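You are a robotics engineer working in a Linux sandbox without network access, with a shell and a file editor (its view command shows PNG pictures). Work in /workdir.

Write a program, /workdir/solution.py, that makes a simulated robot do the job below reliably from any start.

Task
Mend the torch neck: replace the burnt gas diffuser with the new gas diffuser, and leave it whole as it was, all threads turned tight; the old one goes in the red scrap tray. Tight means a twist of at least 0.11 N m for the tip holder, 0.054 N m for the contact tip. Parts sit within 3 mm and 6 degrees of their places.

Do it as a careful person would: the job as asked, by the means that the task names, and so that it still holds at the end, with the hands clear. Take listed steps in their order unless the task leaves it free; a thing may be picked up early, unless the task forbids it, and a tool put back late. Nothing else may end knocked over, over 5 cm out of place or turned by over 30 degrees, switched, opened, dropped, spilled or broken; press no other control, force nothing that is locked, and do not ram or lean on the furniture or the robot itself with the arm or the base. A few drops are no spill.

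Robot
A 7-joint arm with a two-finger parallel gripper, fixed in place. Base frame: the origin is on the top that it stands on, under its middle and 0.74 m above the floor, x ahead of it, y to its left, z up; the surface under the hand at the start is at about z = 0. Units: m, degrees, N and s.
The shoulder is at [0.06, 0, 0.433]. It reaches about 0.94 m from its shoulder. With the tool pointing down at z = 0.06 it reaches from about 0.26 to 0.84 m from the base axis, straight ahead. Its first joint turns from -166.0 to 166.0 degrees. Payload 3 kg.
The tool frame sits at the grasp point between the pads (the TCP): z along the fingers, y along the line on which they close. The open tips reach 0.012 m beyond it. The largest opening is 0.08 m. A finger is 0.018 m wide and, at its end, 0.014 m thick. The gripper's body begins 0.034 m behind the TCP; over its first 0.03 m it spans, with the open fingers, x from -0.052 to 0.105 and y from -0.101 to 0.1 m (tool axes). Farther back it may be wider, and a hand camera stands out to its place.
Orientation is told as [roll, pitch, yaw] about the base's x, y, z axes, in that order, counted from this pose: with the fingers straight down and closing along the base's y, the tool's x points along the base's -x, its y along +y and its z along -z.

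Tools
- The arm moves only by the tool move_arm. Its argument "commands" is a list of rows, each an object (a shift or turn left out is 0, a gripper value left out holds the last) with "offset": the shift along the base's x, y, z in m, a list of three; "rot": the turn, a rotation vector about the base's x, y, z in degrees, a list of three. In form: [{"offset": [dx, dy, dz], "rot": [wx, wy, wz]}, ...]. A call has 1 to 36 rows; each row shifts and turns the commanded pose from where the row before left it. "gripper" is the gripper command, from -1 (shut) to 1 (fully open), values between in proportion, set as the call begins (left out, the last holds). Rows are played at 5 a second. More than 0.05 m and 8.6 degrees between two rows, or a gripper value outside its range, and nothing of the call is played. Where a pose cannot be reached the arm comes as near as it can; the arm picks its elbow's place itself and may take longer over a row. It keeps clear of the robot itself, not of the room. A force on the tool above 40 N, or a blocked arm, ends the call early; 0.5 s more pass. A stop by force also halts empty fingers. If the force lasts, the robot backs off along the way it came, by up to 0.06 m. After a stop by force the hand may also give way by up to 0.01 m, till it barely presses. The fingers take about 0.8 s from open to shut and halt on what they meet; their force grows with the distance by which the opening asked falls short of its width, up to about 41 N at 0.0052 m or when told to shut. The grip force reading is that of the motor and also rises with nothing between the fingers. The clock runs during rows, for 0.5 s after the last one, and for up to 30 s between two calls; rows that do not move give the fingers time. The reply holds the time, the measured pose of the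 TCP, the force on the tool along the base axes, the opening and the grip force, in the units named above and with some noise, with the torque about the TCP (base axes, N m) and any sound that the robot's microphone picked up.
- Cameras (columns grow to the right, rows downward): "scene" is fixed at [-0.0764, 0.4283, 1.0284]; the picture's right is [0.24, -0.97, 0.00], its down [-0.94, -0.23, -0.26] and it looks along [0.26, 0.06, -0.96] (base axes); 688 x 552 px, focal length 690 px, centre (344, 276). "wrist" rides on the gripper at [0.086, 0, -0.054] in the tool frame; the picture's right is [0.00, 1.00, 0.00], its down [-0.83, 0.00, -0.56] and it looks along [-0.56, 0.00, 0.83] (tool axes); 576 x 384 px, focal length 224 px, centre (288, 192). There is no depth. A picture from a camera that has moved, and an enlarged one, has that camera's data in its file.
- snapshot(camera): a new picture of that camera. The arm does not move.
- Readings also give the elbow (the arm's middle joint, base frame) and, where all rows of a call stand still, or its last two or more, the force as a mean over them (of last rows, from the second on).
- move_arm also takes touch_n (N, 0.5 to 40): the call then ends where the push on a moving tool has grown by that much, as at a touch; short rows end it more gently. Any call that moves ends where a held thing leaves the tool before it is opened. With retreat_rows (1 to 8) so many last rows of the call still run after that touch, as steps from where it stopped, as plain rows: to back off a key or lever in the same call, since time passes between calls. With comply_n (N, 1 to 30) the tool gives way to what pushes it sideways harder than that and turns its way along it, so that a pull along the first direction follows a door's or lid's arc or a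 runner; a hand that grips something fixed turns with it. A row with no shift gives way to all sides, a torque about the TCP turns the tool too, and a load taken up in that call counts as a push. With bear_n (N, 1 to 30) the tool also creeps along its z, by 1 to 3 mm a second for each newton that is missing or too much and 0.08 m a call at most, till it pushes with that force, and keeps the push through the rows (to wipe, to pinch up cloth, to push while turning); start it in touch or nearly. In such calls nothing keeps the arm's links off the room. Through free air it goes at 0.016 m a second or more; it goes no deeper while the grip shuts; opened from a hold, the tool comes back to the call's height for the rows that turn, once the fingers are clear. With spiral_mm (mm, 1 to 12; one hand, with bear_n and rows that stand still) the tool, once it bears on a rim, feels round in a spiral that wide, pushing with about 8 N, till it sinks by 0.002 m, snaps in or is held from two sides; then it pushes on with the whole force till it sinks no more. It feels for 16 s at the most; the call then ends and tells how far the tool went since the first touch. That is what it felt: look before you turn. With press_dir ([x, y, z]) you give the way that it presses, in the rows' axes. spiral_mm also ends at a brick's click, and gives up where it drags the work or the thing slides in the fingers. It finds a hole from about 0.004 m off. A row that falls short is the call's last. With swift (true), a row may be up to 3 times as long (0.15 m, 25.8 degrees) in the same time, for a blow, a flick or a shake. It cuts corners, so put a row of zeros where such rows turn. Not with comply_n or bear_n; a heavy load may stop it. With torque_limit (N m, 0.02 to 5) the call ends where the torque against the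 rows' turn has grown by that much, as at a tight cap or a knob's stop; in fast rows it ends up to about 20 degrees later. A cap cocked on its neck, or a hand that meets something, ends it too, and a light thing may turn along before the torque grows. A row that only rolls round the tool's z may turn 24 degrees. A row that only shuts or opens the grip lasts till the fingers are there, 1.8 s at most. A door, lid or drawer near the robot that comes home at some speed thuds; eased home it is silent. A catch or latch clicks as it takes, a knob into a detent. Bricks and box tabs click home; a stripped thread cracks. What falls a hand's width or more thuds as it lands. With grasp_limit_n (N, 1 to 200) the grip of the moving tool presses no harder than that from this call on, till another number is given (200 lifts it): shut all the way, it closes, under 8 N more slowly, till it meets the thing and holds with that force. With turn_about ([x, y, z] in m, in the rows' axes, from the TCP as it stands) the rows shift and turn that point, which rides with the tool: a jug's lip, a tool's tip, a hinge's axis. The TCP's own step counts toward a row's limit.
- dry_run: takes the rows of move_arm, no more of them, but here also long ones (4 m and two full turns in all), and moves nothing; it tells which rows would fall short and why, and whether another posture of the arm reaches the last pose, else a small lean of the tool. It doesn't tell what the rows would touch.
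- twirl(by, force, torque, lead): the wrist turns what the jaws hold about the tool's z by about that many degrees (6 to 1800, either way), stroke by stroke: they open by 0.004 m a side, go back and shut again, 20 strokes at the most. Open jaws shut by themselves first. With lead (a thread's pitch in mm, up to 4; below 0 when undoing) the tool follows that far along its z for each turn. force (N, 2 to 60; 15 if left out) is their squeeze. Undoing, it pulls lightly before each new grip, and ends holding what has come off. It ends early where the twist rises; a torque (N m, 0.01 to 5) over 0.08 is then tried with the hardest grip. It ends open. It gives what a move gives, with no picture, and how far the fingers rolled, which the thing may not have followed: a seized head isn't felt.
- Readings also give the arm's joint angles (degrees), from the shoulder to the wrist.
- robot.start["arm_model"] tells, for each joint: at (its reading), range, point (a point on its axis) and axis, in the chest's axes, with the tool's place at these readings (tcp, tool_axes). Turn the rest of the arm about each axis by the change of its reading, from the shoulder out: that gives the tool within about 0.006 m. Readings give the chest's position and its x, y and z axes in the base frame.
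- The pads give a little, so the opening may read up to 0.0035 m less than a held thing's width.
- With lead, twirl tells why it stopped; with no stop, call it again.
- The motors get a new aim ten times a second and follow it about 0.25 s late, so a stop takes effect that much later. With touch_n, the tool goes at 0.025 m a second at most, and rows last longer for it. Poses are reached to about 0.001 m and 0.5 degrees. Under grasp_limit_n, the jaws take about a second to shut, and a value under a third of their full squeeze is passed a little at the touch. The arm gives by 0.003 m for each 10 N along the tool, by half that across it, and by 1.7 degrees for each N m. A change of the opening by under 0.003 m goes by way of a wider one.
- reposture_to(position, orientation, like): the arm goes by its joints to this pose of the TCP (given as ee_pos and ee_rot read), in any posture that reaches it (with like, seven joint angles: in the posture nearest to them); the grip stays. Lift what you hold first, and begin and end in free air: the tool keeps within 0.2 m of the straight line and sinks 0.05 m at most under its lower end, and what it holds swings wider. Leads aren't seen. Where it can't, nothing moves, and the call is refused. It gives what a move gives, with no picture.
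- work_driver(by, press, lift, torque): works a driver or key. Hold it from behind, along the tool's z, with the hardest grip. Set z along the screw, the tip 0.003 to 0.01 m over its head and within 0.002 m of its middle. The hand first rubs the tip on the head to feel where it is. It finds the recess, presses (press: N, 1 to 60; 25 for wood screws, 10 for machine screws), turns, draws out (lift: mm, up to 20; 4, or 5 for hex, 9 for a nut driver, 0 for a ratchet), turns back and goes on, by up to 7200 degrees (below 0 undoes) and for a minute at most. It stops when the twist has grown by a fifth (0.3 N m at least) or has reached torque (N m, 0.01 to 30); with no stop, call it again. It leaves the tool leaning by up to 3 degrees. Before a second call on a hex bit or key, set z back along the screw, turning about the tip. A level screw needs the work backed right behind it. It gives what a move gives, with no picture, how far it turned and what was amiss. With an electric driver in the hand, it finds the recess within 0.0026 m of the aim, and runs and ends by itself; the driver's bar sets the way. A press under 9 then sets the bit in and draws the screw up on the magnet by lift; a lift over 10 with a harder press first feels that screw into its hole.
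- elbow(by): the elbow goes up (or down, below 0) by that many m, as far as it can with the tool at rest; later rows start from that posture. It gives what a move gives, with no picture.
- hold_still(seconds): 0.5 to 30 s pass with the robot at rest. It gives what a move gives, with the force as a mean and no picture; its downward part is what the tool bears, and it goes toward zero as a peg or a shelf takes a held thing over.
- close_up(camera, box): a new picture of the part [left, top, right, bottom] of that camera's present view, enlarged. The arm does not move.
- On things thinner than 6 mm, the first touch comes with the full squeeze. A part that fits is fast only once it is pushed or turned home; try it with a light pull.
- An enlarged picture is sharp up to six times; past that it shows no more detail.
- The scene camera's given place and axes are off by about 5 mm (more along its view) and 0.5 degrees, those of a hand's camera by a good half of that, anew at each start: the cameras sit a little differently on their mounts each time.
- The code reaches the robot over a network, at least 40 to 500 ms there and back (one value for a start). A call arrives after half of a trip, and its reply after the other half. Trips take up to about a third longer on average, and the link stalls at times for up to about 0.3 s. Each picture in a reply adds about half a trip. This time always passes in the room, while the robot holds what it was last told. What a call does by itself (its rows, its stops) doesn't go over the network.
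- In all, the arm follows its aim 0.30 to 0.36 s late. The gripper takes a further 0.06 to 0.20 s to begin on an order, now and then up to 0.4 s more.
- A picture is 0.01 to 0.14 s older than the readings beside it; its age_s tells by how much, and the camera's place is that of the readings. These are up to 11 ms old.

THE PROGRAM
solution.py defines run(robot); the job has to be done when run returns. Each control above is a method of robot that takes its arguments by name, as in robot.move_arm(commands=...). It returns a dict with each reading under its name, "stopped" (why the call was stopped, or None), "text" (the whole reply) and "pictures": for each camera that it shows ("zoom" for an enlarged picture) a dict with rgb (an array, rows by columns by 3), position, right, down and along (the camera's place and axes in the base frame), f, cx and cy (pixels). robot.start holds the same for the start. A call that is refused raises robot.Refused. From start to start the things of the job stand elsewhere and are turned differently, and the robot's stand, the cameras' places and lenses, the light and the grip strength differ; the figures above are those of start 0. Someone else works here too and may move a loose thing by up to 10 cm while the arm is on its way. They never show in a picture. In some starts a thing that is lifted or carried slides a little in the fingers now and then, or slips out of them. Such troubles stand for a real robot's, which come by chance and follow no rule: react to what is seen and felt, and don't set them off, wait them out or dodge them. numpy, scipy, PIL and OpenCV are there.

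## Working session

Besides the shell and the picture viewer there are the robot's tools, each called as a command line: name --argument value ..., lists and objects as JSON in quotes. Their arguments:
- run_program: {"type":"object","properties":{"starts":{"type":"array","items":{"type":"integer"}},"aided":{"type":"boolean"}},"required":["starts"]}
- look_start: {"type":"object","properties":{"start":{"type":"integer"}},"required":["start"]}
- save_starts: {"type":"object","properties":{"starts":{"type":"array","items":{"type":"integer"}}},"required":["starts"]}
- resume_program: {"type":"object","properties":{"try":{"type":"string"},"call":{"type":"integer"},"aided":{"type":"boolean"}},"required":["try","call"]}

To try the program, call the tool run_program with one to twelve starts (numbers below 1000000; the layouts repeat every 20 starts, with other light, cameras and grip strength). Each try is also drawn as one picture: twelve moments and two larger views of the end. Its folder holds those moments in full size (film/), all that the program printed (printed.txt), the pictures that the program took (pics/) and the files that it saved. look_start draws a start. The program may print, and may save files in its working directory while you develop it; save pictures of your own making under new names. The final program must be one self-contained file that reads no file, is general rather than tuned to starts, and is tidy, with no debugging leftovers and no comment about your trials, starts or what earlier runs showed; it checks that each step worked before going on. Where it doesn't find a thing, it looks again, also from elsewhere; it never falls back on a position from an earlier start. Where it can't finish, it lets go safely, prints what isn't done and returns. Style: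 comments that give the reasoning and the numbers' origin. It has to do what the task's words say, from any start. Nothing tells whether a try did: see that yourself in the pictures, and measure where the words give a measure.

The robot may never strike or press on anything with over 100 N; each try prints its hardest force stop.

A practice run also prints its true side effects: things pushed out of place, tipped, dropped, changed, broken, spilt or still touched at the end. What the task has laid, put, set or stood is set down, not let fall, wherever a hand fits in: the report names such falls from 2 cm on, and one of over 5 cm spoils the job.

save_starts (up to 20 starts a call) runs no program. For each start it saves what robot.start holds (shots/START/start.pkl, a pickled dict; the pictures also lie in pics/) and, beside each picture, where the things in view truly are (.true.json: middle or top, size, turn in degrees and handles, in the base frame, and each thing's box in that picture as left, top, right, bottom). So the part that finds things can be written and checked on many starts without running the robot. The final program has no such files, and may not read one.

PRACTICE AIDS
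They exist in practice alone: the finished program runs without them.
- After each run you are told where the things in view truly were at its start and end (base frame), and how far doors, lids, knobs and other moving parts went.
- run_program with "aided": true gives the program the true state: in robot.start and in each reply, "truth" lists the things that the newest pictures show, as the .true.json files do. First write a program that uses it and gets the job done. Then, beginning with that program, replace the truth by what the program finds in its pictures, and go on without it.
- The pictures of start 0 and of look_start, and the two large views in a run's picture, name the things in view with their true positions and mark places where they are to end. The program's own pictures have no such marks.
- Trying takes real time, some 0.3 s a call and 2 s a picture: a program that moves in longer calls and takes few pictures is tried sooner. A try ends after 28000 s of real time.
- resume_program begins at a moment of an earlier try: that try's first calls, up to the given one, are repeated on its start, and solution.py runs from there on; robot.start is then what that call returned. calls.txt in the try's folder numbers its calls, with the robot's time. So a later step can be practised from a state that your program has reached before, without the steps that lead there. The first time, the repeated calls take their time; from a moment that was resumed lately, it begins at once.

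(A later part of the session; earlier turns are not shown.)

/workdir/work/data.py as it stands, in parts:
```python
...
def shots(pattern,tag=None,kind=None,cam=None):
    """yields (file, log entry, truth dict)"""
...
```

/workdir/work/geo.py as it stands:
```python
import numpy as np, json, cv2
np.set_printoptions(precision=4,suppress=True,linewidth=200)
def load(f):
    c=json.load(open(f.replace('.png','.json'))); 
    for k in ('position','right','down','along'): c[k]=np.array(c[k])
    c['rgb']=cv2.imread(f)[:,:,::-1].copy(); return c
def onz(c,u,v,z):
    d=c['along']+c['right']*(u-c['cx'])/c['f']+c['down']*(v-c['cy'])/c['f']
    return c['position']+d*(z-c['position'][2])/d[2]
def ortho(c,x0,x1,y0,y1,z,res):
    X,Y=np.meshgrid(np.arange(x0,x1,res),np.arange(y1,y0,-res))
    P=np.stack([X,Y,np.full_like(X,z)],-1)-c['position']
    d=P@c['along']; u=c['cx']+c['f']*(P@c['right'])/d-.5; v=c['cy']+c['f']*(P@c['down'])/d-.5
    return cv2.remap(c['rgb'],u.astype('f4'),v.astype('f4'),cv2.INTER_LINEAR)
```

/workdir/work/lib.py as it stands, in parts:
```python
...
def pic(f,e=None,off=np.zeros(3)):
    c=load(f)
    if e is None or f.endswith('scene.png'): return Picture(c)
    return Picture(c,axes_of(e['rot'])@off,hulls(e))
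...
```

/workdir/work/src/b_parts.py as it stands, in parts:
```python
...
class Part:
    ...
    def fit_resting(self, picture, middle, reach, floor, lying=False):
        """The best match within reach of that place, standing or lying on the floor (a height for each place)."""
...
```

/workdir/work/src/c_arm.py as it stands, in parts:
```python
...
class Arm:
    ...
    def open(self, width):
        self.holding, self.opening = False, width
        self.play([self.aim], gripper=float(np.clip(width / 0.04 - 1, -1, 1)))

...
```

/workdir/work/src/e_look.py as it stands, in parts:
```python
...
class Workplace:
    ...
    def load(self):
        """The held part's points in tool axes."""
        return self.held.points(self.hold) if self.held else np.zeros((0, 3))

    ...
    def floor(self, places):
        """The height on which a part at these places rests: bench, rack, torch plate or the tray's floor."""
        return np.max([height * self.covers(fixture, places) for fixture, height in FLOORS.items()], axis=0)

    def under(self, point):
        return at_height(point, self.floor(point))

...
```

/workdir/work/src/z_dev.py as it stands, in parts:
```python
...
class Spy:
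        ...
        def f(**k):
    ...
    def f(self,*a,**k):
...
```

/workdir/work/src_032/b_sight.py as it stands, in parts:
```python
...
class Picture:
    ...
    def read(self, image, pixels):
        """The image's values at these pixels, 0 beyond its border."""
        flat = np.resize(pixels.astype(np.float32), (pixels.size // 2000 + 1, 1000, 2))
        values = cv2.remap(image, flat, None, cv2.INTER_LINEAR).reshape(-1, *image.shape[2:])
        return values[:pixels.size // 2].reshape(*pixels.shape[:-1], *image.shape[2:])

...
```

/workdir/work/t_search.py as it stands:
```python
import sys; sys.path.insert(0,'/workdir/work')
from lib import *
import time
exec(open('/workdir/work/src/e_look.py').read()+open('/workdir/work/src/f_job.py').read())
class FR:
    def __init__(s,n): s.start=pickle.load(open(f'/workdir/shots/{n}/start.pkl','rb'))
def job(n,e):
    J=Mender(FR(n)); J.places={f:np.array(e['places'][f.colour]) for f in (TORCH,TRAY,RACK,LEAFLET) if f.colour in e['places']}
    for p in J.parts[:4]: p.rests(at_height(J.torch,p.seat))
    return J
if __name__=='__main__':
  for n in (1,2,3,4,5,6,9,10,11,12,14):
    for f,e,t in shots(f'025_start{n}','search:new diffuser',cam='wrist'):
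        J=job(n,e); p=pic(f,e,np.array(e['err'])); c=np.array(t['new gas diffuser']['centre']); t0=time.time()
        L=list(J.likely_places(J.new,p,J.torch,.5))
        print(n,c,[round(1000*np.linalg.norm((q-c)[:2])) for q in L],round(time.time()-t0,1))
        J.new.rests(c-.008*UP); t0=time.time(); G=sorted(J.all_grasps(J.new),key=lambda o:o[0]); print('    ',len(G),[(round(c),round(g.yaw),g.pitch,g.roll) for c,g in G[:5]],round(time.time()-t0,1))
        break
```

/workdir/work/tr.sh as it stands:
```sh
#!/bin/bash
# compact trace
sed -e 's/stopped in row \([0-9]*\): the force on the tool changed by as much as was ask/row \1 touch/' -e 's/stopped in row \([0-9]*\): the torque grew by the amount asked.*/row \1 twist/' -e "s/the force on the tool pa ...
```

run_program --starts '[0,1,2,3,4,5,6,7,14,15,16,17]' --aided true

```text
start 0: the program ran to its end; ended at 421 s after 228 calls; force stops 1, the hardest at 40 N; side effects: none; picture: runs/033_start0/film.png
truly, at the start (base frame, m): new gas diffuser middle [0.211, 0.432, 0.022], turned -36.0 degrees; contact tip middle [0.19, 0.55, 0.161], turned -90.0 degrees; gas nozzle middle [0.19, 0.55, 0.133], turned -90.0 degrees; red scrap tray top [0.075, 0.715, 0.004], turned -106.0 degrees
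truly, at the end (base frame, m): new gas diffuser middle [0.206, 0.534, 0.016], turned -34.0 degrees; spatter ring middle [0.051, 0.389, 0.005], turned -103.0 degrees; tip holder middle [0.331, 0.45, 0.013], turned 154.0 degrees; contact tip middle [0.331, 0.45, 0.036], turned 154.0 degrees; gas nozzle middle [0.031, 0.551, 0.049], turned -172.0 degrees; burnt gas diffuser middle [0.076, 0.726, 0.012], turned -130.0 degrees; red scrap tray top [0.075, 0.724, 0.004], turned -108.0 degrees; leaflet middle [0.498, 0.609, 0.133], turned -70.0 degrees
Trying again: it slipped out of the fingers.
Trying again: it slipped out of the fingers.
Trying again: the hand cannot get there.
Trying again: the hand cannot get there.
Trying again: the hand cannot get there.
Trying again: the hand cannot get there.
Cannot put the new diffuser on: the hand cannot get there.
Not done: put the new diffuser on; put the spatter ring on; screw the tip holder tight; tighten the contact tip; push the nozzle on.

start 1: the program ran to its end; ended at 872 s after 471 calls; force stops 0; side effects: none; picture: runs/033_start1/film.png
truly, at the start (base frame, m): new gas diffuser middle [0.34, 0.217, 0.008], turned -54.0 degrees; contact tip middle [0.24, 0.5, 0.161], turned -90.0 degrees; gas nozzle middle [0.24, 0.5, 0.133], turned -90.0 degrees; red scrap tray top [0.162, 0.722, 0.004], turned -75.0 degrees
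truly, at the end (base frame, m): contact tip middle [0.24, 0.5, 0.161], turned -25.0 degrees; gas nozzle middle [0.24, 0.5, 0.133], turned 139.0 degrees; burnt gas diffuser middle [0.161, 0.72, 0.012], turned -91.0 degrees; red scrap tray top [0.162, 0.722, 0.004], turned -75.0 degrees
Trying again: it slipped out of the fingers.
Trying again: the arm fell short.
Trying again: it slipped out of the fingers.
Trying again: the spatter ring is not where it was.
Trying again: it slipped out of the fingers.
The torch is mended and the burnt diffuser is scrapped.

start 2: the program ran to its end; ended at 862 s after 400 calls; force stops 0; side effects: none; picture: runs/033_start2/film.png
truly, at the start (base frame, m): new gas diffuser middle [0.817, 0.187, 0.022], turned -7.0 degrees; gas nozzle middle [0.55, 0.19, 0.133], turned 0.0 degrees; red scrap tray top [0.38, 0.278, 0.004], turned 39.0 degrees
truly, at the end (base frame, m): new gas diffuser middle [0.549, 0.19, 0.108], turned -7.0 degrees; spatter ring middle [0.549, 0.19, 0.121], turned -1.0 degrees; tip holder middle [0.55, 0.19, 0.138], turned -18.0 degrees; contact tip middle [0.55, 0.19, 0.161], turned -16.0 degrees; gas nozzle middle [0.549, 0.137, 0.02], turned -14.0 degrees; burnt gas diffuser middle [0.377, 0.278, 0.012], turned 0.0 degrees; red scrap tray top [0.38, 0.278, 0.004], turned 39.0 degrees
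Trying again: it slipped out of the fingers.
Trying again: it slipped out of the fingers.
Trying again: it slipped out of the fingers.
Trying again: the hand cannot get there.
Trying again: the hand cannot get there.
Trying again: the hand cannot get there.
Trying again: the hand cannot get there.
Cannot push the nozzle on: the hand cannot get there.
Not done: push the nozzle on.

start 3: the program ran to its end; ended at 652 s after 346 calls; force stops 0; side effects: torch burnt was dropped, not set down; picture: runs/033_start3/film.png
truly, at the start (base frame, m): new gas diffuser middle [0.26, 0.357, 0.008], turned -111.0 degrees; contact tip middle [0.19, 0.45, 0.161], turned -90.0 degrees; gas nozzle middle [0.19, 0.45, 0.133], turned -90.0 degrees; red scrap tray top [0.249, 0.681, 0.004], turned -55.0 degrees
truly, at the end (base frame, m): contact tip middle [0.19, 0.45, 0.161], turned -58.0 degrees; gas nozzle middle [0.19, 0.45, 0.133], turned -90.0 degrees; burnt gas diffuser middle [0.221, 0.557, 0.016], turned -89.0 degrees; red scrap tray top [0.249, 0.681, 0.004], turned -55.0 degrees
Trying again: it slipped out of the fingers.
Trying again: the hand cannot get there.
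Trying again: the hand cannot get there.
Trying again: the hand cannot get there.
Trying again: the hand cannot get there.
Cannot scrap the burnt diffuser: the hand cannot get there.
Trying again: it slipped out of the fingers.
Not done: scrap the burnt diffuser.

start 4: the program ran to its end; ended at 765 s after 371 calls; force stops 0; side effects: none; picture: runs/033_start4/film.png
truly, at the start (base frame, m): new gas diffuser middle [0.184, 0.366, 0.008], turned -53.0 degrees; contact tip middle [0.24, 0.5, 0.161], turned -90.0 degrees; gas nozzle middle [0.24, 0.5, 0.133], turned -90.0 degrees; red scrap tray top [0.138, 0.629, 0.004], turned -97.0 degrees
truly, at the end (base frame, m): contact tip middle [0.24, 0.5, 0.161], turned 156.0 degrees; gas nozzle middle [0.24, 0.5, 0.133], turned 49.0 degrees; burnt gas diffuser middle [0.141, 0.63, 0.012], turned -112.0 degrees; red scrap tray top [0.138, 0.629, 0.004], turned -97.0 degrees
Trying again: it slipped out of the fingers.
Trying again: it slipped out of the fingers.
Trying again: the new diffuser is not where it was.
The torch is mended and the burnt diffuser is scrapped.

start 5: the program ran to its end; ended at 677 s after 350 calls; force stops 1, the hardest at 40 N; side effects: none; picture: runs/033_start5/film.png
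truly, at the start (base frame, m): new gas diffuser middle [0.347, 0.147, 0.008], turned -20.0 degrees; contact tip middle [0.24, 0.4, 0.161], turned -90.0 degrees; gas nozzle middle [0.24, 0.4, 0.133], turned -90.0 degrees; red scrap tray top [0.15, 0.565, 0.004], turned -119.0 degrees; scrap tray middle [0.15, 0.565, 0.015], turned -119.0 degrees
truly, at the end (base frame, m): contact tip middle [0.24, 0.4, 0.161], turned -57.0 degrees; gas nozzle middle [0.24, 0.4, 0.133], turned -90.0 degrees; burnt gas diffuser middle [0.151, 0.567, 0.012], turned -109.0 degrees; red scrap tray top [0.15, 0.565, 0.004], turned -119.0 degrees; leaflet middle [0.476, 0.542, 0.133], turned -86.0 degrees
Trying again: it slipped out of the fingers.
Trying again: it slipped out of the fingers.
The torch is mended and the burnt diffuser is scrapped.

start 6: the program ran to its end; ended at 780 s after 265 calls; force stops 0; side effects: torch nozzle on the floor; picture: runs/033_start6/film.png
truly, at the start (base frame, m): new gas diffuser middle [0.098, 0.32, 0.008], turned 176.0 degrees; gas nozzle middle [0.19, 0.4, 0.133], turned -90.0 degrees; red scrap tray top [0.226, 0.663, 0.004], turned -91.0 degrees; scrap tray middle [0.226, 0.663, 0.015], turned -91.0 degrees
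truly, at the end (base frame, m): new gas diffuser middle [0.098, 0.32, 0.008], turned 176.0 degrees; spatter ring middle [0.19, 0.4, 0.121], turned -90.0 degrees; tip holder middle [0.19, 0.4, 0.138], turned -90.0 degrees; contact tip middle [0.19, 0.4, 0.161], turned -90.0 degrees; burnt gas diffuser middle [0.19, 0.4, 0.108], turned -90.0 degrees; red scrap tray top [0.24, 0.647, 0.004], turned -108.0 degrees
Trying again: it slipped out of the fingers.
Trying again: the nozzle is not where it was.
Trying again: the jaws did not get the nozzle.
Trying again: the nozzle is not where it was.
Trying again: the hand cannot get there.
Trying again: the hand cannot get there.
Trying again: the hand cannot get there.
Trying again: the hand cannot get there.
Cannot take the nozzle off: the hand cannot get there.
Not done: take the nozzle off; unscrew the tip holder; take the spatter ring off; scrap the burnt diffuser; put the new diffuser on; put the spatter ring on; screw the tip holder tight; tighten the contact tip; push the nozzle on.

start 7: the program ran to its end; ended at 1008 s after 445 calls; force stops 0; side effects: none; picture: runs/033_start7/film.png
truly, at the start (base frame, m): new gas diffuser middle [0.311, 0.308, 0.008], turned -133.0 degrees; contact tip middle [0.24, 0.5, 0.161], turned -90.0 degrees; gas nozzle middle [0.24, 0.5, 0.133], turned -90.0 degrees; red scrap tray top [0.198, 0.765, 0.004], turned -73.0 degrees; leaflet middle [0.459, 0.561, 0.133], turned -96.0 degrees
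truly, at the end (base frame, m): contact tip middle [0.24, 0.5, 0.161], turned -27.0 degrees; gas nozzle middle [0.24, 0.5, 0.133], turned -139.0 degrees; burnt gas diffuser middle [0.198, 0.767, 0.012], turned -29.0 degrees; red scrap tray top [0.198, 0.765, 0.004], turned -73.0 degrees; leaflet middle [0.459, 0.561, 0.133], turned -96.0 degrees
Trying again: it slipped out of the fingers.
Trying again: it slipped out of the fingers.
Trying again: it slipped out of the fingers.
The torch is mended and the burnt diffuser is scrapped.

start 14: the program ran to its end; ended at 686 s after 353 calls; force stops 1, the hardest at 40 N; side effects: none; picture: runs/033_start14/film.png
truly, at the start (base frame, m): new gas diffuser middle [0.287, 0.358, 0.008], turned -121.0 degrees; contact tip middle [0.19, 0.55, 0.161], turned -90.0 degrees; gas nozzle middle [0.19, 0.55, 0.133], turned -90.0 degrees; red scrap tray top [0.196, 0.803, 0.004], turned -69.0 degrees
truly, at the end (base frame, m): contact tip middle [0.19, 0.55, 0.161], turned 172.0 degrees; gas nozzle middle [0.19, 0.55, 0.133], turned 35.0 degrees; burnt gas diffuser middle [0.213, 0.773, 0.012], turned 154.0 degrees; red scrap tray top [0.199, 0.801, 0.004], turned -69.0 degrees; leaflet middle [0.44, 0.578, 0.133], turned -85.0 degrees
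Trying again: it slipped out of the fingers.
Trying again: it slipped out of the fingers.
The torch is mended and the burnt diffuser is scrapped.

start 15: the program ran to its end; ended at 656 s after 359 calls; force stops 0; side effects: torch burnt was dropped, not set down; picture: runs/033_start15/film.png
truly, at the start (base frame, m): new gas diffuser middle [0.27, 0.17, 0.008], turned -29.0 degrees; contact tip middle [0.19, 0.55, 0.161], turned -90.0 degrees; gas nozzle middle [0.19, 0.55, 0.133], turned -90.0 degrees; red scrap tray top [0.152, 0.786, 0.004], turned -113.0 degrees
truly, at the end (base frame, m): contact tip middle [0.19, 0.55, 0.161], turned -33.0 degrees; gas nozzle middle [0.19, 0.55, 0.133], turned -91.0 degrees; burnt gas diffuser middle [-0.048, 0.834, 0.008], turned 114.0 degrees; red scrap tray top [0.152, 0.786, 0.004], turned -113.0 degrees
Trying again: it slipped out of the fingers.
Trying again: the hand cannot get there.
Trying again: the hand cannot get there.
Trying again: the hand cannot get there.
Trying again: the hand cannot get there.
Cannot scrap the burnt diffuser: the hand cannot get there.
Trying again: it slipped out of the fingers.
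Not done: scrap the burnt diffuser.

start 16: the program ran to its end; ended at 627 s after 340 calls; force stops 0; side effects: none; picture: runs/033_start16/film.png
truly, at the start (base frame, m): new gas diffuser middle [0.397, 0.058, 0.008], turned 103.0 degrees; contact tip middle [0.523, 0.255, 0.161], turned -135.0 degrees; gas nozzle middle [0.523, 0.255, 0.133], turned -135.0 degrees; red scrap tray top [0.663, 0.466, 0.004], turned -158.0 degrees
truly, at the end (base frame, m): contact tip middle [0.523, 0.255, 0.161], turned -61.0 degrees; gas nozzle middle [0.523, 0.255, 0.133], turned -137.0 degrees; burnt gas diffuser middle [0.636, 0.453, 0.012], turned 89.0 degrees; red scrap tray top [0.663, 0.466, 0.004], turned -158.0 degrees
Trying again: it slipped out of the fingers.
Trying again: it slipped out of the fingers.
Trying again: the new diffuser is not where it was.
The torch is mended and the burnt diffuser is scrapped.

start 17: the program ran to its end; ended at 157 s after 76 calls; force stops 0; side effects: none; picture: runs/033_start17/film.png
truly, at the start (base frame, m): new gas diffuser middle [0.26, 0.272, 0.022], turned -49.0 degrees; contact tip middle [0.24, 0.4, 0.161], turned -90.0 degrees; gas nozzle middle [0.24, 0.4, 0.133], turned -90.0 degrees; red scrap tray top [0.286, 0.679, 0.004], turned -51.0 degrees
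truly, at the end (base frame, m): new gas diffuser middle [0.26, 0.272, 0.022], turned -49.0 degrees; spatter ring middle [0.24, 0.4, 0.121], turned -90.0 degrees; tip holder middle [0.24, 0.4, 0.138], turned -90.0 degrees; contact tip middle [0.24, 0.4, 0.161], turned -90.0 degrees; gas nozzle middle [0.109, 0.261, 0.014], turned 73.0 degrees; burnt gas diffuser middle [0.24, 0.4, 0.108], turned -90.0 degrees; red scrap tray top [0.286, 0.679, 0.004], turned -51.0 degrees
Trying again: it slipped out of the fingers.
Trying again: the hand cannot get there.
Trying again: the hand cannot get there.
Trying again: the hand cannot get there.
Trying again: the hand cannot get there.
Cannot take the nozzle off: the hand cannot get there.
Not done: take the nozzle off; unscrew the tip holder; take the spatter ring off; scrap the burnt diffuser; put the new diffuser on; put the spatter ring on; screw the tip holder tight; tighten the contact tip; push the nozzle on.
```

```bash
cd /workdir; for n in 0 2 3; do echo "=== $n"; work/tr.sh runs/033_start$n | grep -v "row .* twist" | tail -n 28; done
```

```text
=== 0
[164 t=309.5 pic38] take_from_bench:new diffuser
     seen new diffuser True [0.2117 0.4317 0.014 ]  err [ 0.7 -0.3  0. ] S74 tw49 b255 L48 tw52 b200?? 
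     grip [0.2119, 0.4319, 0.0277] [0.0, 0.0, -139.6]
[175 t=331.4 pic40] thread_on:new diffuser
   FORCED DROP ('new diffuser', 'thread_on') [0.191, 0.5506, 0.1945]
   SLID new diffuser [  1.3  22.4 173. ] tilt 0 w 0.0 335.9
    ! 177 {} 335.9 [0.191, 0.5506, 0.1945] [0.0, -0.1, -139.6] F [-0.5, -0.4, -0.6] Tz 0.03 w 0.0 the held thing left the tool  []
   TROUBLE in thread_on it slipped out of the fingers []
[180 t=342.9 pic40] search:new diffuser
     seen new diffuser False [0.1908 0.5504 0.181 ]  err None 0.40 0.42 ([0.206, 0.534, 0.016], 0)
     seen new diffuser True [0.2058 0.5335 0.008 ]  err [-0.2 -0.5  0. ] S71 tw56 b261 L50 tw42 b261 
[192 t=353.6 pic46] take_from_bench:tip holder
     seen tip holder True [0.3305 0.5096 0.    ]  err [0.5 0.6 0. ] S76 tw38 b103 L38 
     grip [0.3307, 0.5102, 0.0263] [-0.3, 0.1, 135.2]
[203 t=380.1 pic48] park:tip holder
     hold 0.68 slide 1.2 swing 3
    ! 207 {'touch_n': 3} 388.7 [0.3309, 0.4509, 0.0263] [0.1, -0.2, 135.2] F [0.3, 0.2, 0.5] Tz -0.02 w 0.0164 row 25 touch  []
     seen tip holder True [0.3318 0.4508 0.    ]  err [0.8 0.8 0. ] S75 tw37 b101 L40 
[211 t=392.4 pic51] take_from_bench:new diffuser
   TROUBLE in take_from_bench the hand cannot get there []
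[214 t=400.2 pic51] take_from_bench:new diffuser
   TROUBLE in take_from_bench the hand cannot get there []
[217 t=406.2 pic51] take_from_bench:new diffuser
   TROUBLE in take_from_bench the hand cannot get there []
[220 t=412.3 pic51] take_from_bench:new diffuser
   TROUBLE in take_from_bench the hand cannot get there []
[222 t=416.7 pic51] take_from_bench:new diffuser
   TROUBLE in take_from_bench the hand cannot get there []
=== 2
    ! 259 {'touch_n': 6} 510.9 [0.5493, 0.1881, 0.159] [-0.1, 0.0, 155.8] F [-0.1, 0.1, 0.3] Tz 0.01 w 0.0166 row 26 touch  []
    ! 260 {'bear_n': 8, 'spiral_mm': 4} 517.9 [0.551, 0.1894, 0.1557] [-0.1, 0.1, 155.7] F [-1.8, -0.7, 0.5] Tz 0.03 w 0.0165 stopped in row 5: it sank and bears again, or is held from two sides;   []
    ! 261 {'touch_n': 6} 519.3 [0.551, 0.1894, 0.1557] [-0.1, 0.1, 155.6] F [-0.8, -0.2, 1.0] Tz 0.0 w 0.0165 row 4 touche  []
[299 t=610.0 pic55] search:tip holder
     seen tip holder True [0.5493 0.189  0.126 ]  err [-0.7 -1.   1. ] 0.77 
     seen tip holder True [0.5493 0.189  0.126 ]  err [-0.7 -1.   1. ]  
[303 t=612.3 pic57] tighten_tip
[312 t=628.7 pic57] take_from_bench:nozzle
     seen nozzle True [0.5488 0.029  0.    ]  err [-1.2 -1.  -0.5] S64 tw26 b99 L15 S64 tw26 b102 L15 S11 L39 S13 L38 
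     grip [0.5489, 0.0287, 0.0676] [-0.2, 0.0, 108.2]
[326 t=657.1 pic62] thread_on:nozzle
   FORCED DROP ('nozzle', 'thread_on') [0.5519, 0.1901, 0.2925]
   SLID nozzle [ 49.8  20.8 253.3] tilt 82 w 0.0001 662.8
    ! 328 {} 662.8 [0.5519, 0.1901, 0.2925] [-0.3, 0.0, 108.2] F [-0.9, 0.0, 0.2] Tz 0.01 w 0.0001 the held thing left the tool  []
   TROUBLE in thread_on it slipped out of the fingers []
[330 t=668.0 pic62] search:nozzle
     seen nozzle False [0.5522 0.1904 0.2249]  err None 0.12 0.06 ([0.549, 0.137, 0.02], 82)
     seen nozzle True [0.4586 0.3938 0.0133] [ 1.     -0.0026 -0.    ] err [-41.9 256.7  -6.7] S18 L33 S17 L28 S19 L43 S14 L36 S14 L38 S17 L33 S11 L40 S10 L38 S-1 L40 S-0 L35 S17 L36 S23 L41 S16 L29 S17 L26 S20 L21 S21 L43 S17 L39
[386 t=785.3 pic108] take_from_bench:nozzle
   TROUBLE in take_from_bench the hand cannot get there []
[388 t=845.0 pic108] take_from_bench:nozzle
   TROUBLE in take_from_bench the hand cannot get there []
[390 t=849.0 pic108] take_from_bench:nozzle
   TROUBLE in take_from_bench the hand cannot get there []
[392 t=852.9 pic108] take_from_bench:nozzle
   TROUBLE in take_from_bench the hand cannot get there []
[394 t=857.0 pic108] take_from_bench:nozzle
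   TROUBLE in take_from_bench the hand cannot get there []
=== 3
   SLID tip holder [ 88.1  23.7 186.4] tilt 0 w 0.0 376.4
    ! 199 {} 376.4 [0.1883, 0.449, 0.2117] [-0.1, 0.1, -151.0] F [0.0, -0.6, 0.0] Tz -0.01 w 0.0 the held thing left the tool  []
   TROUBLE in thread_on it slipped out of the fingers []
   TROUBLE in screw_on it slipped out of the fingers []
[202 t=383.5 pic36] search:tip holder
     seen tip holder False [0.1893 0.4496 0.1863]  err None 0.29 0.28 ([0.278, 0.472, 0.013], 0)
     seen tip holder True [0.2762 0.4729 0.    ]  err [-1.8  0.9  0. ] S62 tw48 b89 L20 S29 L38 S21 L35 S35 L42 tw37 b162? S25 L44 S34 L43 S21 L31 S25 L31 S21 L32 S21 L37 S15 L33 S22 L35 S33 L48 tw68 b258? S35 L42 tw44 b146? S31 L
[252 t=431.3 pic78] take_from_bench:tip holder
     seen tip holder True [0.2783 0.4726 0.    ]  err [0.3 0.6 0. ] S71 tw30 b59 L34 
     grip [0.2765, 0.4704, 0.0263] [0.0, 0.1, 50.2]
[263 t=488.8 pic80] screw_on:tip holder
[263 t=488.8 pic80] thread_on:tip holder
     hold 0.71 slide 0.2 swing 2
    ! 267 {'touch_n': 6} 502.4 [0.1923, 0.4514, 0.1568] [0.0, 0.0, -150.7] F [-0.7, -0.1, 0.0] Tz -0.02 w 0.0162 row 27 touch  []
[305 t=586.0 pic81] search:tip holder
     seen tip holder True [0.1893 0.4497 0.126 ]  err [-0.7 -0.3  1. ] 0.71 
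     seen tip holder True [0.1893 0.4497 0.126 ]  err [-0.7 -0.3  1. ]  
[309 t=588.1 pic83] tighten_tip
[318 t=602.4 pic83] take_from_bench:nozzle
     seen nozzle True [0.0301 0.4485 0.    ]  err [-0.9 -0.5 -0.5] S78 tw32 b88 L29 
     grip [0.0302, 0.448, 0.0695] [-0.1, 0.0, 156.9]
[329 t=620.9 pic85] thread_on:nozzle
     hold 0.75 slide 1.0 swing 1
    ! 334 {'touch_n': 6} 640.7 [0.1899, 0.4497, 0.1583] [-0.3, 0.0, 156.8] F [0.2, 0.7, -3.6] Tz 0.01 w 0.0266 row 34 touch  []
    ! 335 {'touch_n': 16} 643.9 [0.1898, 0.4502, 0.1535] [-0.2, 0.0, 157.0] F [0.3, 0.1, 0.0] Tz 0.02 w 0.0266 row 13 touch snap []
[337 t=647.0 pic86] search:nozzle
     seen nozzle True [0.1893 0.4497 0.084 ]  err [-0.7 -0.3 -0.5] 0.80 
     seen nozzle True [0.1893 0.4497 0.084 ]  err [-0.7 -0.3 -0.5]  
```

```bash
cd /workdir; for n in 6 17; do echo "=== $n"; work/tr.sh runs/033_start$n | grep -v "row .* twist" | uniq | cut -c1-200| head -n 60; done; echo === 15;  work/tr.sh runs/033_start15 | grep -A14 "FORCED DROP ('burnt"
```

```text
=== 6
layout 6 [('nozzle', 'park', 0.5), ('new diffuser', 'thread_on', 0.4)]
[0 t=0.0 pic0] find_torch
[12 t=21.0 pic4] calibrate
     camera [-1.3337 -1.0936  0.2175] [ 0.1897  0.4005 90.4389] ['red', 'tan', 'teal', 'white'] [0.19, 0.4, 0.133]
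[24 t=50.0 pic10] search:new diffuser
     seen new diffuser True [0.0976 0.3194 0.    ]  err [-0.4 -0.6  0. ] S84 tw58 b240 L46 tw44 b219 
[28 t=56.0 pic12] take_from_torch:nozzle
     grip [0.1895, 0.4008, 0.1534] [-0.1, 0.1, -164.9]
    ! 36 {} 74.4 [0.1893, 0.4006, 0.1654] [0.1, 0.1, -164.9] F [0.0, 0.2, -2.9] Tz 0.04 w 0.026  pop []
[37 t=78.1 pic12] park:nozzle
   FORCED DROP ('nozzle', 'park') [0.0283, 0.4603, 0.2954]
   SLID nozzle [-137.3  152.   260.5] tilt 90 w 0.0 83.8
    ! 39 {} 83.8 [0.0283, 0.4603, 0.2954] [0.0, 0.1, -164.9] F [0.6, 0.8, -0.5] Tz 0.0 w 0.0 the held thing left the tool  []
   TROUBLE in park it slipped out of the fingers []
   MOVED gas nozzle [-0.064, 0.278, 0.014] [-0.227, 0.214, -0.638] 83 85.5
    ! 40 {'gripper': -0.04249999999999998} 85.5 [0.0283, 0.4602, 0.2954] [0.0, 0.1, -164.9] F [-0.3, -0.3, 0.2] Tz -0.01 w 0.0377  thud []
   MOVED gas nozzle [-0.227, 0.214, -0.638] [-0.248, 0.225, -0.726] 90 89.3
    ! 41 hold_still {'seconds': 3} 89.3 [0.0283, 0.4603, 0.2954] [0.0, 0.1, -164.9] F [-0.1, 0.3, 0.7] Tz 0.03 w 0.0377  thud []
[41 t=89.3 pic12] search:nozzle
     seen nozzle True [0.1902 0.6043 0.0173] [0.047  0.953  0.2994] err [440.5 425.6 757.8] S26 L11 S11 L42 S16 L42 S14 L38 S10 L30 S3 L27 S10 L37 S6 L35 S27 L12 S11 L42 S11 L41 S8 L30 S10 L32 S5 L32 
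[110 t=251.0 pic69] take_from_bench:nozzle
     seen nozzle True [0.1905 0.7256 0.0173] [ 0.0099 -0.9742  0.2255] err [439.  453.4 754.2] S23 L34 S23 L46 tw30 b36 S22 L32 S27 L44 tw37 b38 ([-0.248, 0.225, -0.726], 90)
   TROUBLE in take_from_bench the nozzle is not where it was []
[120 t=321.1 pic74] take_from_bench:nozzle
     seen nozzle True [0.1943 0.722  0.0247] [-0.0492 -0.9958 -0.0766] err [439.9 448.7 747. ] S20 L50 tw32 b54 S20 L46 tw29 b62 S20 L52 tw27 b49 S6 L38 ([-0.248, 0.225, -0.726], 90)
     grip [0.1889, 0.6387, 0.0208] [0.2, 20.3, -107.8]
     width 0.0028
   TROUBLE in take_from_bench the jaws did not get the nozzle []
[135 t=357.9 pic79] search:nozzle
     seen nozzle True [0.2304 0.7152 0.0173] [-0.3334 -0.9428  0.    ] err [462.2 444.5 743.3] S20 L44 tw32 b56 S22 L23 S24 L24 S21 L20 S8 L49 tw33 b42 S10 L51 tw29 b57 S19 L45 S26 L28 S24 L23 S19 L24
[190 t=522.9 pic126] take_from_bench:nozzle
     seen nozzle False [0.2304 0.7152 0.0173] [-0.3334 -0.9428  0.    ] err None S15 L35 S8 L41 S20 L37 ([-0.248, 0.225, -0.726], 90)
   TROUBLE in take_from_bench the nozzle is not where it was []
[199 t=568.4 pic130] search:nozzle
     seen nozzle True [0.303  0.5968 0.0133] [0.1114 0.9938 0.    ] err [556.4 420.  739.3] S21 L24 S28 L28 S22 L23 S25 L24 S16 L16 S9 L49 tw44 b43 S18 L48 tw36 b55 S9 L47 tw44 b42 S24 L24 S23 L34 S17
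[253 t=737.4 pic176] take_from_bench:nozzle
   TROUBLE in take_from_bench the hand cannot get there []
[255 t=763.6 pic176] take_from_bench:nozzle
   TROUBLE in take_from_bench the hand cannot get there []
[257 t=767.5 pic176] take_from_bench:nozzle
   TROUBLE in take_from_bench the hand cannot get there []
[259 t=771.1 pic176] take_from_bench:nozzle
   TROUBLE in take_from_bench the hand cannot get there []
[261 t=775.4 pic176] take_from_bench:nozzle
   TROUBLE in take_from_bench the hand cannot get there []
=== 17
layout 17 [('new diffuser', 'thread_on', 0.7), ('tip holder', 'park', 0.7)]
[0 t=0.0 pic0] find_torch
[12 t=18.4 pic4] calibrate
     camera [-2.915   4.6827  5.9539] [ 0.2393  0.4    89.6623] ['red', 'tan', 'teal', 'white'] [0.24, 0.4, 0.133]
[24 t=45.3 pic10] search:new diffuser
     seen new diffuser True [0.2575 0.2741 0.014 ]  err [-2.5  2.1  0. ] S24 L39 S17 L39 S20 L40 S75 tw55 b247 L42 
[31 t=51.4 pic15] take_from_torch:nozzle
     grip [0.2398, 0.3992, 0.1539] [0.0, 0.2, -164.8]
    ! 39 {} 72.0 [0.2396, 0.3998, 0.1649] [0.3, 0.0, -164.8] F [-0.4, 0.7, -1.8] Tz 0.02 w 0.0259  pop []
[40 t=75.5 pic15] park:nozzle
   SLID nozzle [ 17.8  91.1 195.2] tilt 90 w 0.0 79.1
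    ! 42 {} 79.1 [0.0807, 0.4007, 0.2282] [1.3, 0.4, -164.9] F [-0.2, -0.6, 0.2] Tz 0.02 w 0.0 stopped in row 10: the held thing left the tool; the commanded pose is thud []
   TROUBLE in park it slipped out of the fingers []
   MOVED gas nozzle [0.124, 0.313, 0.014] [0.109, 0.262, 0.014] 90 80.6
[45 t=86.7 pic15] search:nozzle
     seen nozzle True [0.0636 0.2757 0.0133] [ 0.9559 -0.2936  0.    ] err [ 1.   0.4 -0.7] S24 L33 S30 L28 S25 L26 S2 L65 tw38 b125 S9 L48 tw37 b112 S17 L41 S9 L29 S9 L28 S8 L27 S8 L33 S11 L33 S10 L2
[66 t=131.2 pic32] take_from_bench:nozzle
   TROUBLE in take_from_bench the hand cannot get there []
[68 t=143.4 pic32] take_from_bench:nozzle
   TROUBLE in take_from_bench the hand cannot get there []
[70 t=146.5 pic32] take_from_bench:nozzle
   TROUBLE in take_from_bench the hand cannot get there []
[72 t=149.8 pic32] take_from_bench:nozzle
   TROUBLE in take_from_bench the hand cannot get there []
[74 t=152.9 pic32] take_from_bench:nozzle
   TROUBLE in take_from_bench the hand cannot get there []
=== 15
   FORCED DROP ('burnt diffuser', 'scrap') [0.1544, 0.7833, 0.212]
    ! 135 {} 244.7 [0.1544, 0.7833, 0.212] [0.2, 23.7, -99.8] F [0.4, 0.3, -0.6] Tz 0.03 w 0.0002 the held thing left the tool  []
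   TROUBLE in scrap it slipped out of the fingers []
[138 t=251.6 pic30] search:burnt diffuser
   MOVED burnt gas diffuser [0.19, 0.55, 0.108] [-0.048, 0.834, 0.008] 0 254.1
     seen burnt diffuser True [-0.0482  0.8371  0.    ]  err [-0.2  3.1  0. ] S77 tw59 b88 L52 tw43 b70 
[142 t=254.1 pic32] take_from_bench:burnt diffuser
   TROUBLE in take_from_bench the hand cannot get there []
[144 t=258.4 pic32] take_from_bench:burnt diffuser
   TROUBLE in take_from_bench the hand cannot get there []
[146 t=261.7 pic32] take_from_bench:burnt diffuser
   TROUBLE in take_from_bench the hand cannot get there []
[148 t=264.9 pic32] take_from_bench:burnt diffuser
   TROUBLE in take_from_bench the hand cannot get there []
[150 t=268.2 pic32] take_from_bench:burnt diffuser
```

```bash
cd /workdir; grep -A3 "search:nozzle" runs/033_start2/trace.txt | tail -n 3 | cut -c1-1500; python - <<'EOF'
import json,glob
L=json.load(open('/workdir/runs/033_start2/log.json'))
F=sorted(glob.glob('/workdir/runs/033_start2/pics/*.png')); print(len(L),len(F))
print([(i,e['kind'][:4]) for i,e in enumerate(L) if e['tag']=='search:nozzle' and e['kind']=='snapshot'])
print([f[-16:] for f in F if 'wrist' in f][-12:])
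EOF
cat work/data.py work/mont.py
```

```text
     seen nozzle False [0.5522 0.1904 0.2249]  err None 0.12 0.06 ([0.549, 0.137, 0.02], 82)
     seen nozzle True [0.4586 0.3938 0.0133] [ 1.     -0.0026 -0.    ] err [-41.9 256.7  -6.7] S18 L33 S17 L28 S19 L43 S14 L36 S14 L38 S17 L33 S11 L40 S10 L38 S-1 L40 S-0 L35 S17 L36 S23 L41 S16 L29 S17 L26 S20 L21 S21 L43 S17 L39 S12 L38 S17 L36 S9 L25 S20 L28 S6 L47 S10 L38 S19 L34 S29 L42 S23 L45 tw30 b80 S12 L24 S13 L25 S14 L29 S12 L26 S20 L42 S4 L49 tw27 b205 S12 L40 S14 L26 S12 L25 S10 L26 S11 L52 tw24 b211 S7 L51 tw26 b202 S13 L32 ([0.549, 0.137, 0.02], 82)
[386 t=785.3 pic108] take_from_bench:nozzle
108 110
[(66, 'snap'), (77, 'snap'), (92, 'snap')]
['cs/266_wrist.png', 'cs/277_wrist.png', 'cs/286_wrist.png', 'cs/291_wrist.png', 'cs/302_wrist.png', 'cs/349_wrist.png', 'cs/364_wrist.png', 'cs/384_wrist.png', 'cs/388_wrist.png', 'cs/392_wrist.png', 'cs/406_wrist.png', 'cs/425_wrist.png']
import json,glob,numpy as np,sys,pickle
sys.path.insert(0,'/workdir/work')
from geo import load
def shots(pattern,tag=None,kind=None,cam=None):
    """yields (file, log entry, truth dict)"""
    for r in sorted(glob.glob('/workdir/runs/'+pattern)):
        try: L=json.load(open(r+'/log.json'))
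        except Exception: continue
        P=[p for p in sorted(glob.glob(r+'/pics/*.png'),key=lambda p:int(p.split('/')[-1].split('_')[0])) if not p.split('/')[-1].startswith('000_')]
        for f,e in zip(P,L):
            if (tag is None or e['tag']==tag) and (cam is None or f.endswith(cam+'.png')):
                yield f,e,{t['name']:t for t in e['truth']}
import sys
from PIL import Image
out=sys.argv[1]; cols=int(sys.argv[2]); sc=float(sys.argv[3]); fs=sys.argv[4:]
ims=[Image.open(f).convert('RGB') for f in fs]
ims=[i.resize((int(i.width*sc),int(i.height*sc)),Image.LANCZOS) for i in ims]
w=max(i.width for i in ims);h=max(i.height for i in ims)
M=Image.new('RGB',(w*cols,h*((len(ims)+cols-1)//cols)))
for k,i in enumerate(ims): M.paste(i,((k%cols)*w,(k//cols)*h))
M.save(out)
```

```bash
cd /workdir; python work/mont.py work/a.png 2 1.4 runs/033_start2/pics/392_wrist.png runs/033_start2/pics/406_wrist.png runs/033_start2/pics/425_wrist.png runs/033_start2/pics/388_wrist.png; ls runs/033_start2/film
```

```text
00_0s.png
01_41s.png
02_63s.png
03_103s.png
04_149s.png
05_213s.png
06_268s.png
07_382s.png
08_525s.png
09_695s.png
10_774s.png
11_862s.png
```

View /workdir/work/a.png

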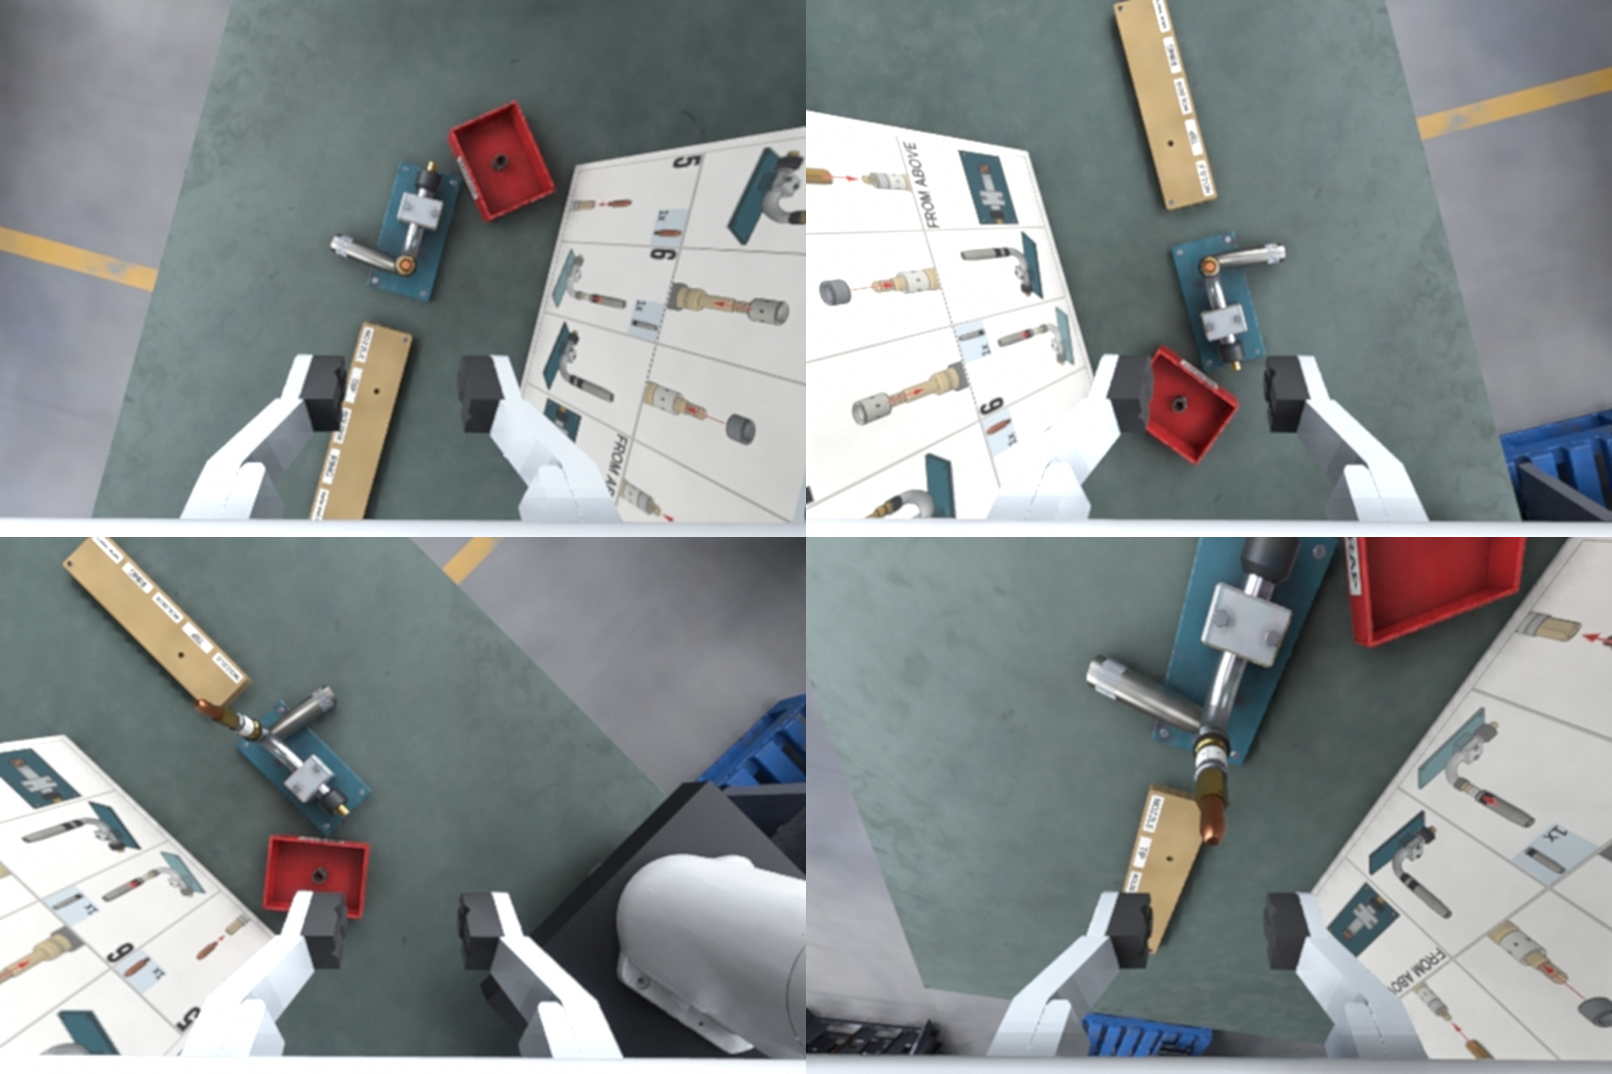

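```bash
cd /workdir; for f in runs/0{21,22,23,24,25,26,27,28,29,30,33}_start*/trace.txt; do python - "$f" <<'EOF'
import sys,re
L=open(sys.argv[1]).read().split('\n')
for i,l in enumerate(L):
    if 'left the tool' in l and not any('FORCED' in x for x in L[max(0,i-3):i]):
        tag=[x for x in L[:i] if x.startswith('[')][-1]
        nxt=[x for x in L[i:i+12] if 'seen' in x and 'True' in x]
        print(sys.argv[1][5:-10],tag,'|',l.strip()[:95],re.findall(r'row \d+',l),'|',nxt[0].strip()[:70] if nxt else '')
EOF
done 2>/dev/null | cut -c1-290
```

```text
025_start12 [96 t=216.1] park:spatter ring | ! 98 move_arm {} 221.1 [-0.0415, 0.3502, 0.038] [0.1, 0.0, -119.8] F [0.4, 1.1, 0.3] Tz -0.02 w ['row 11'] | seen spatter ring True [-0.0051  0.365   0.    ]  err [-1.1  1.  -0.5]
025_start4 [224 t=452.5] thread_on:nozzle | ! 226 move_arm {} 454.4 [0.0846, 0.4796, 0.1103] [-0.1, -0.1, 152.6] F [-0.7, 0.7, 0.0] Tz -0.0 ['row 1'] | seen nozzle True [0.0821 0.4788 0.    ]  err [-0.9 -0.2 -0.5] scores [
028_start19 [108 t=218.8 pic19] park:spatter ring | ! 110 move_arm {} 222.9 [0.3359, 0.5776, 0.1955] [0.3, -0.5, -164.2] F [0.0, 0.1, -0.6] Tz -0.0 ['row 11'] | seen spatter ring True [0.4032 0.4519 0.    ]  err [ 0.2  1.9 -0.5] S6
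028_start8 [98 t=215.4 pic15] park:tip holder | ! 100 move_arm {} 219.9 [-0.147, 0.4524, 0.2021] [0.3, 0.4, -119.4] F [-0.1, 0.3, 0.1] Tz 0.01  ['row 10'] | seen tip holder True [-0.05    0.5143  0.0086] [0.9732 0.2299 0.    ] 
030_start0 [241 t=519.3 pic59] thread_on:tip holder | ! 243 move_arm {} 521.9 [0.0529, 0.4101, 0.0708] [-0.3, 0.1, 105.2] F [-0.2, 0.6, -0.5] Tz 0.01 ['row 1'] | seen tip holder True [0.0711 0.4104 0.    ]  err [ 1.1 -1.6  0. ] S64 
030_start2 [31 t=52.6 pic15] take_from_torch:nozzle | ! 40 move_arm {} 77.4 [0.5477, 0.19, 0.2452] [-0.4, 0.1, 149.8] F [0.8, -0.2, -0.4] Tz -0.01 w  ['row 10'] | seen nozzle True [0.5492 0.1892 0.0972]  err [ 0.2 -1.8  2.7] 0.60
030_start2 [70 t=136.6 pic20] unscrew:tip holder | ! 109 move_arm {} 222.8 [0.5495, 0.1872, 0.2081] [-0.2, 0.1, -149.5] F [-0.3, 0.1, -0.3] Tz 0.0 ['row 4'] | seen tip holder True [0.558  0.0525 0.0086] [-0.0166  0.9999  0.    ] 
030_start4 [108 t=267.6 pic32] park:tip holder | ! 111 move_arm {} 272.3 [0.3809, 0.4205, 0.1782] [-0.4, -0.6, -140.9] F [0.6, -1.1, 0.0] Tz 0.0 ['row 9'] | seen tip holder True [0.2915 0.4939 0.0086] [0.1305 0.9914 0.    ] err
033_start0 [40 t=69.7 pic15] park:nozzle | ! 42 move_arm {} 74.5 [0.029, 0.548, 0.2965] [-0.1, 0.1, -150.1] F [0.4, 1.2, 0.5] Tz 0.03 w 0. [] | seen nozzle True [0.0323 0.4189 0.0133] [-0.8889  0.4581  0.    ] err 
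033_start1 [49 t=108.4 pic20] park:nozzle | ! 51 move_arm {} 111.8 [0.0801, 0.5031, 0.2187] [0.4, -0.1, -165.0] F [-0.4, -0.4, -0.6] Tz -0. ['row 12'] | seen nozzle True [0.0824 0.4575 0.0133] [ 0.947  -0.3213  0.    ] err 
033_start17 [40 t=75.5 pic15] park:nozzle | ! 42 move_arm {} 79.1 [0.0807, 0.4007, 0.2282] [1.3, 0.4, -164.9] F [-0.2, -0.6, 0.2] Tz 0.02 w ['row 10'] | seen nozzle True [0.0636 0.2757 0.0133] [ 0.9559 -0.2936  0.    ] err 
033_start2 [130 t=262.5 pic25] park:spatter ring | ! 132 move_arm {} 266.1 [0.4294, -0.0593, 0.0605] [-0.2, -0.2, 74.9] F [-0.2, 0.3, -0.9] Tz -0. ['row 10'] | seen spatter ring True [ 0.4551 -0.0186  0.    ]  err [-1.9 -1.6 -0.5]
033_start7 [360 t=783.1 pic100] thread_on:nozzle | ! 362 move_arm {} 786.1 [0.0846, 0.4995, 0.2953] [0.0, 0.3, 153.8] F [-0.1, 0.1, -0.5] Tz 0.02  ['row 8'] | seen nozzle True [0.0807 0.4974 0.0133] [-0.0812 -0.9967  0.    ] err 
```

```bash
cd /workdir/work; cat > t_cue.py <<'EOF'
import sys; sys.path.insert(0,'/workdir/work')
from t_search import *
NAMES={'nozzle':'gas nozzle','tip holder':'tip holder','spatter ring':'spatter ring','burnt diffuser':'burnt gas diffuser','new diffuser':'new gas diffuser'}
HALF={'nozzle':.0485,'tip holder':.013,'spatter ring':.0045,'burnt diffuser':.008,'new diffuser':.008}
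out=[]; k=int(sys.argv[1])
runs=sorted(r.split('/')[-1] for p in ('028','030','033') for r in glob.glob(f'/workdir/runs/{p}_start*'))[k::2]
for run in runs:
    n=int(run.split('start')[1]); wide=None; count=Counter()
    for f,e,t in shots(run):
        if f.endswith('wrist.png'): wf,we=f,e; wide=None; continue
        if not f.endswith('zoom.png') or e['tag'].split(':')[0] not in('search','look_closely'): continue
        count[e['tag']]+=1
        if count[e['tag']]>40: continue
        J=job(n,e); part=[p for p in J.parts if p.name==e['tag'].split(':')[1]][0]
        p=pic(f,e,np.array(e['err'])); ray=np.array([*((p.size/2-.5-p.centre)/p.focal),1])@p.basis
        c=p.eye+ray*(part.height/2-p.eye[2])/ray[2]; c=p.eye+ray*(part.height/2+J.floor(c)-p.eye[2])/ray[2]; place=J.under(c)
        tr=t.get(NAMES[part.name])
        for lying in (False,True):
            s=part.fit_resting(p,place,.012,J.floor,lying)
            if s.score>.33:
                err=None if tr is None else float(np.linalg.norm(s.foot+HALF[part.name]*s.axis-tr['centre']))
                out.append(dict(run=run,f=f,wf=wf,e=e,part=part.name,lying=lying,seen=tuple(s),err=err,truth=tr))
    pickle.dump(out,open(f'/workdir/work/cue{k}.pkl','wb')); print(run,len(out),flush=True)
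EOF
for k in 0 1; do OMP_NUM_THREADS=1 nohup python t_cue.py $k > cue$k.log 2>&1 & done; sleep 240; tail -n 3 cue0.log cue1.log
```

```text
==> cue0.log <==
028_start8 184
030_start0 233
030_start14 269

==> cue1.log <==
030_start3 330
030_start5 387
030_start7 427
```

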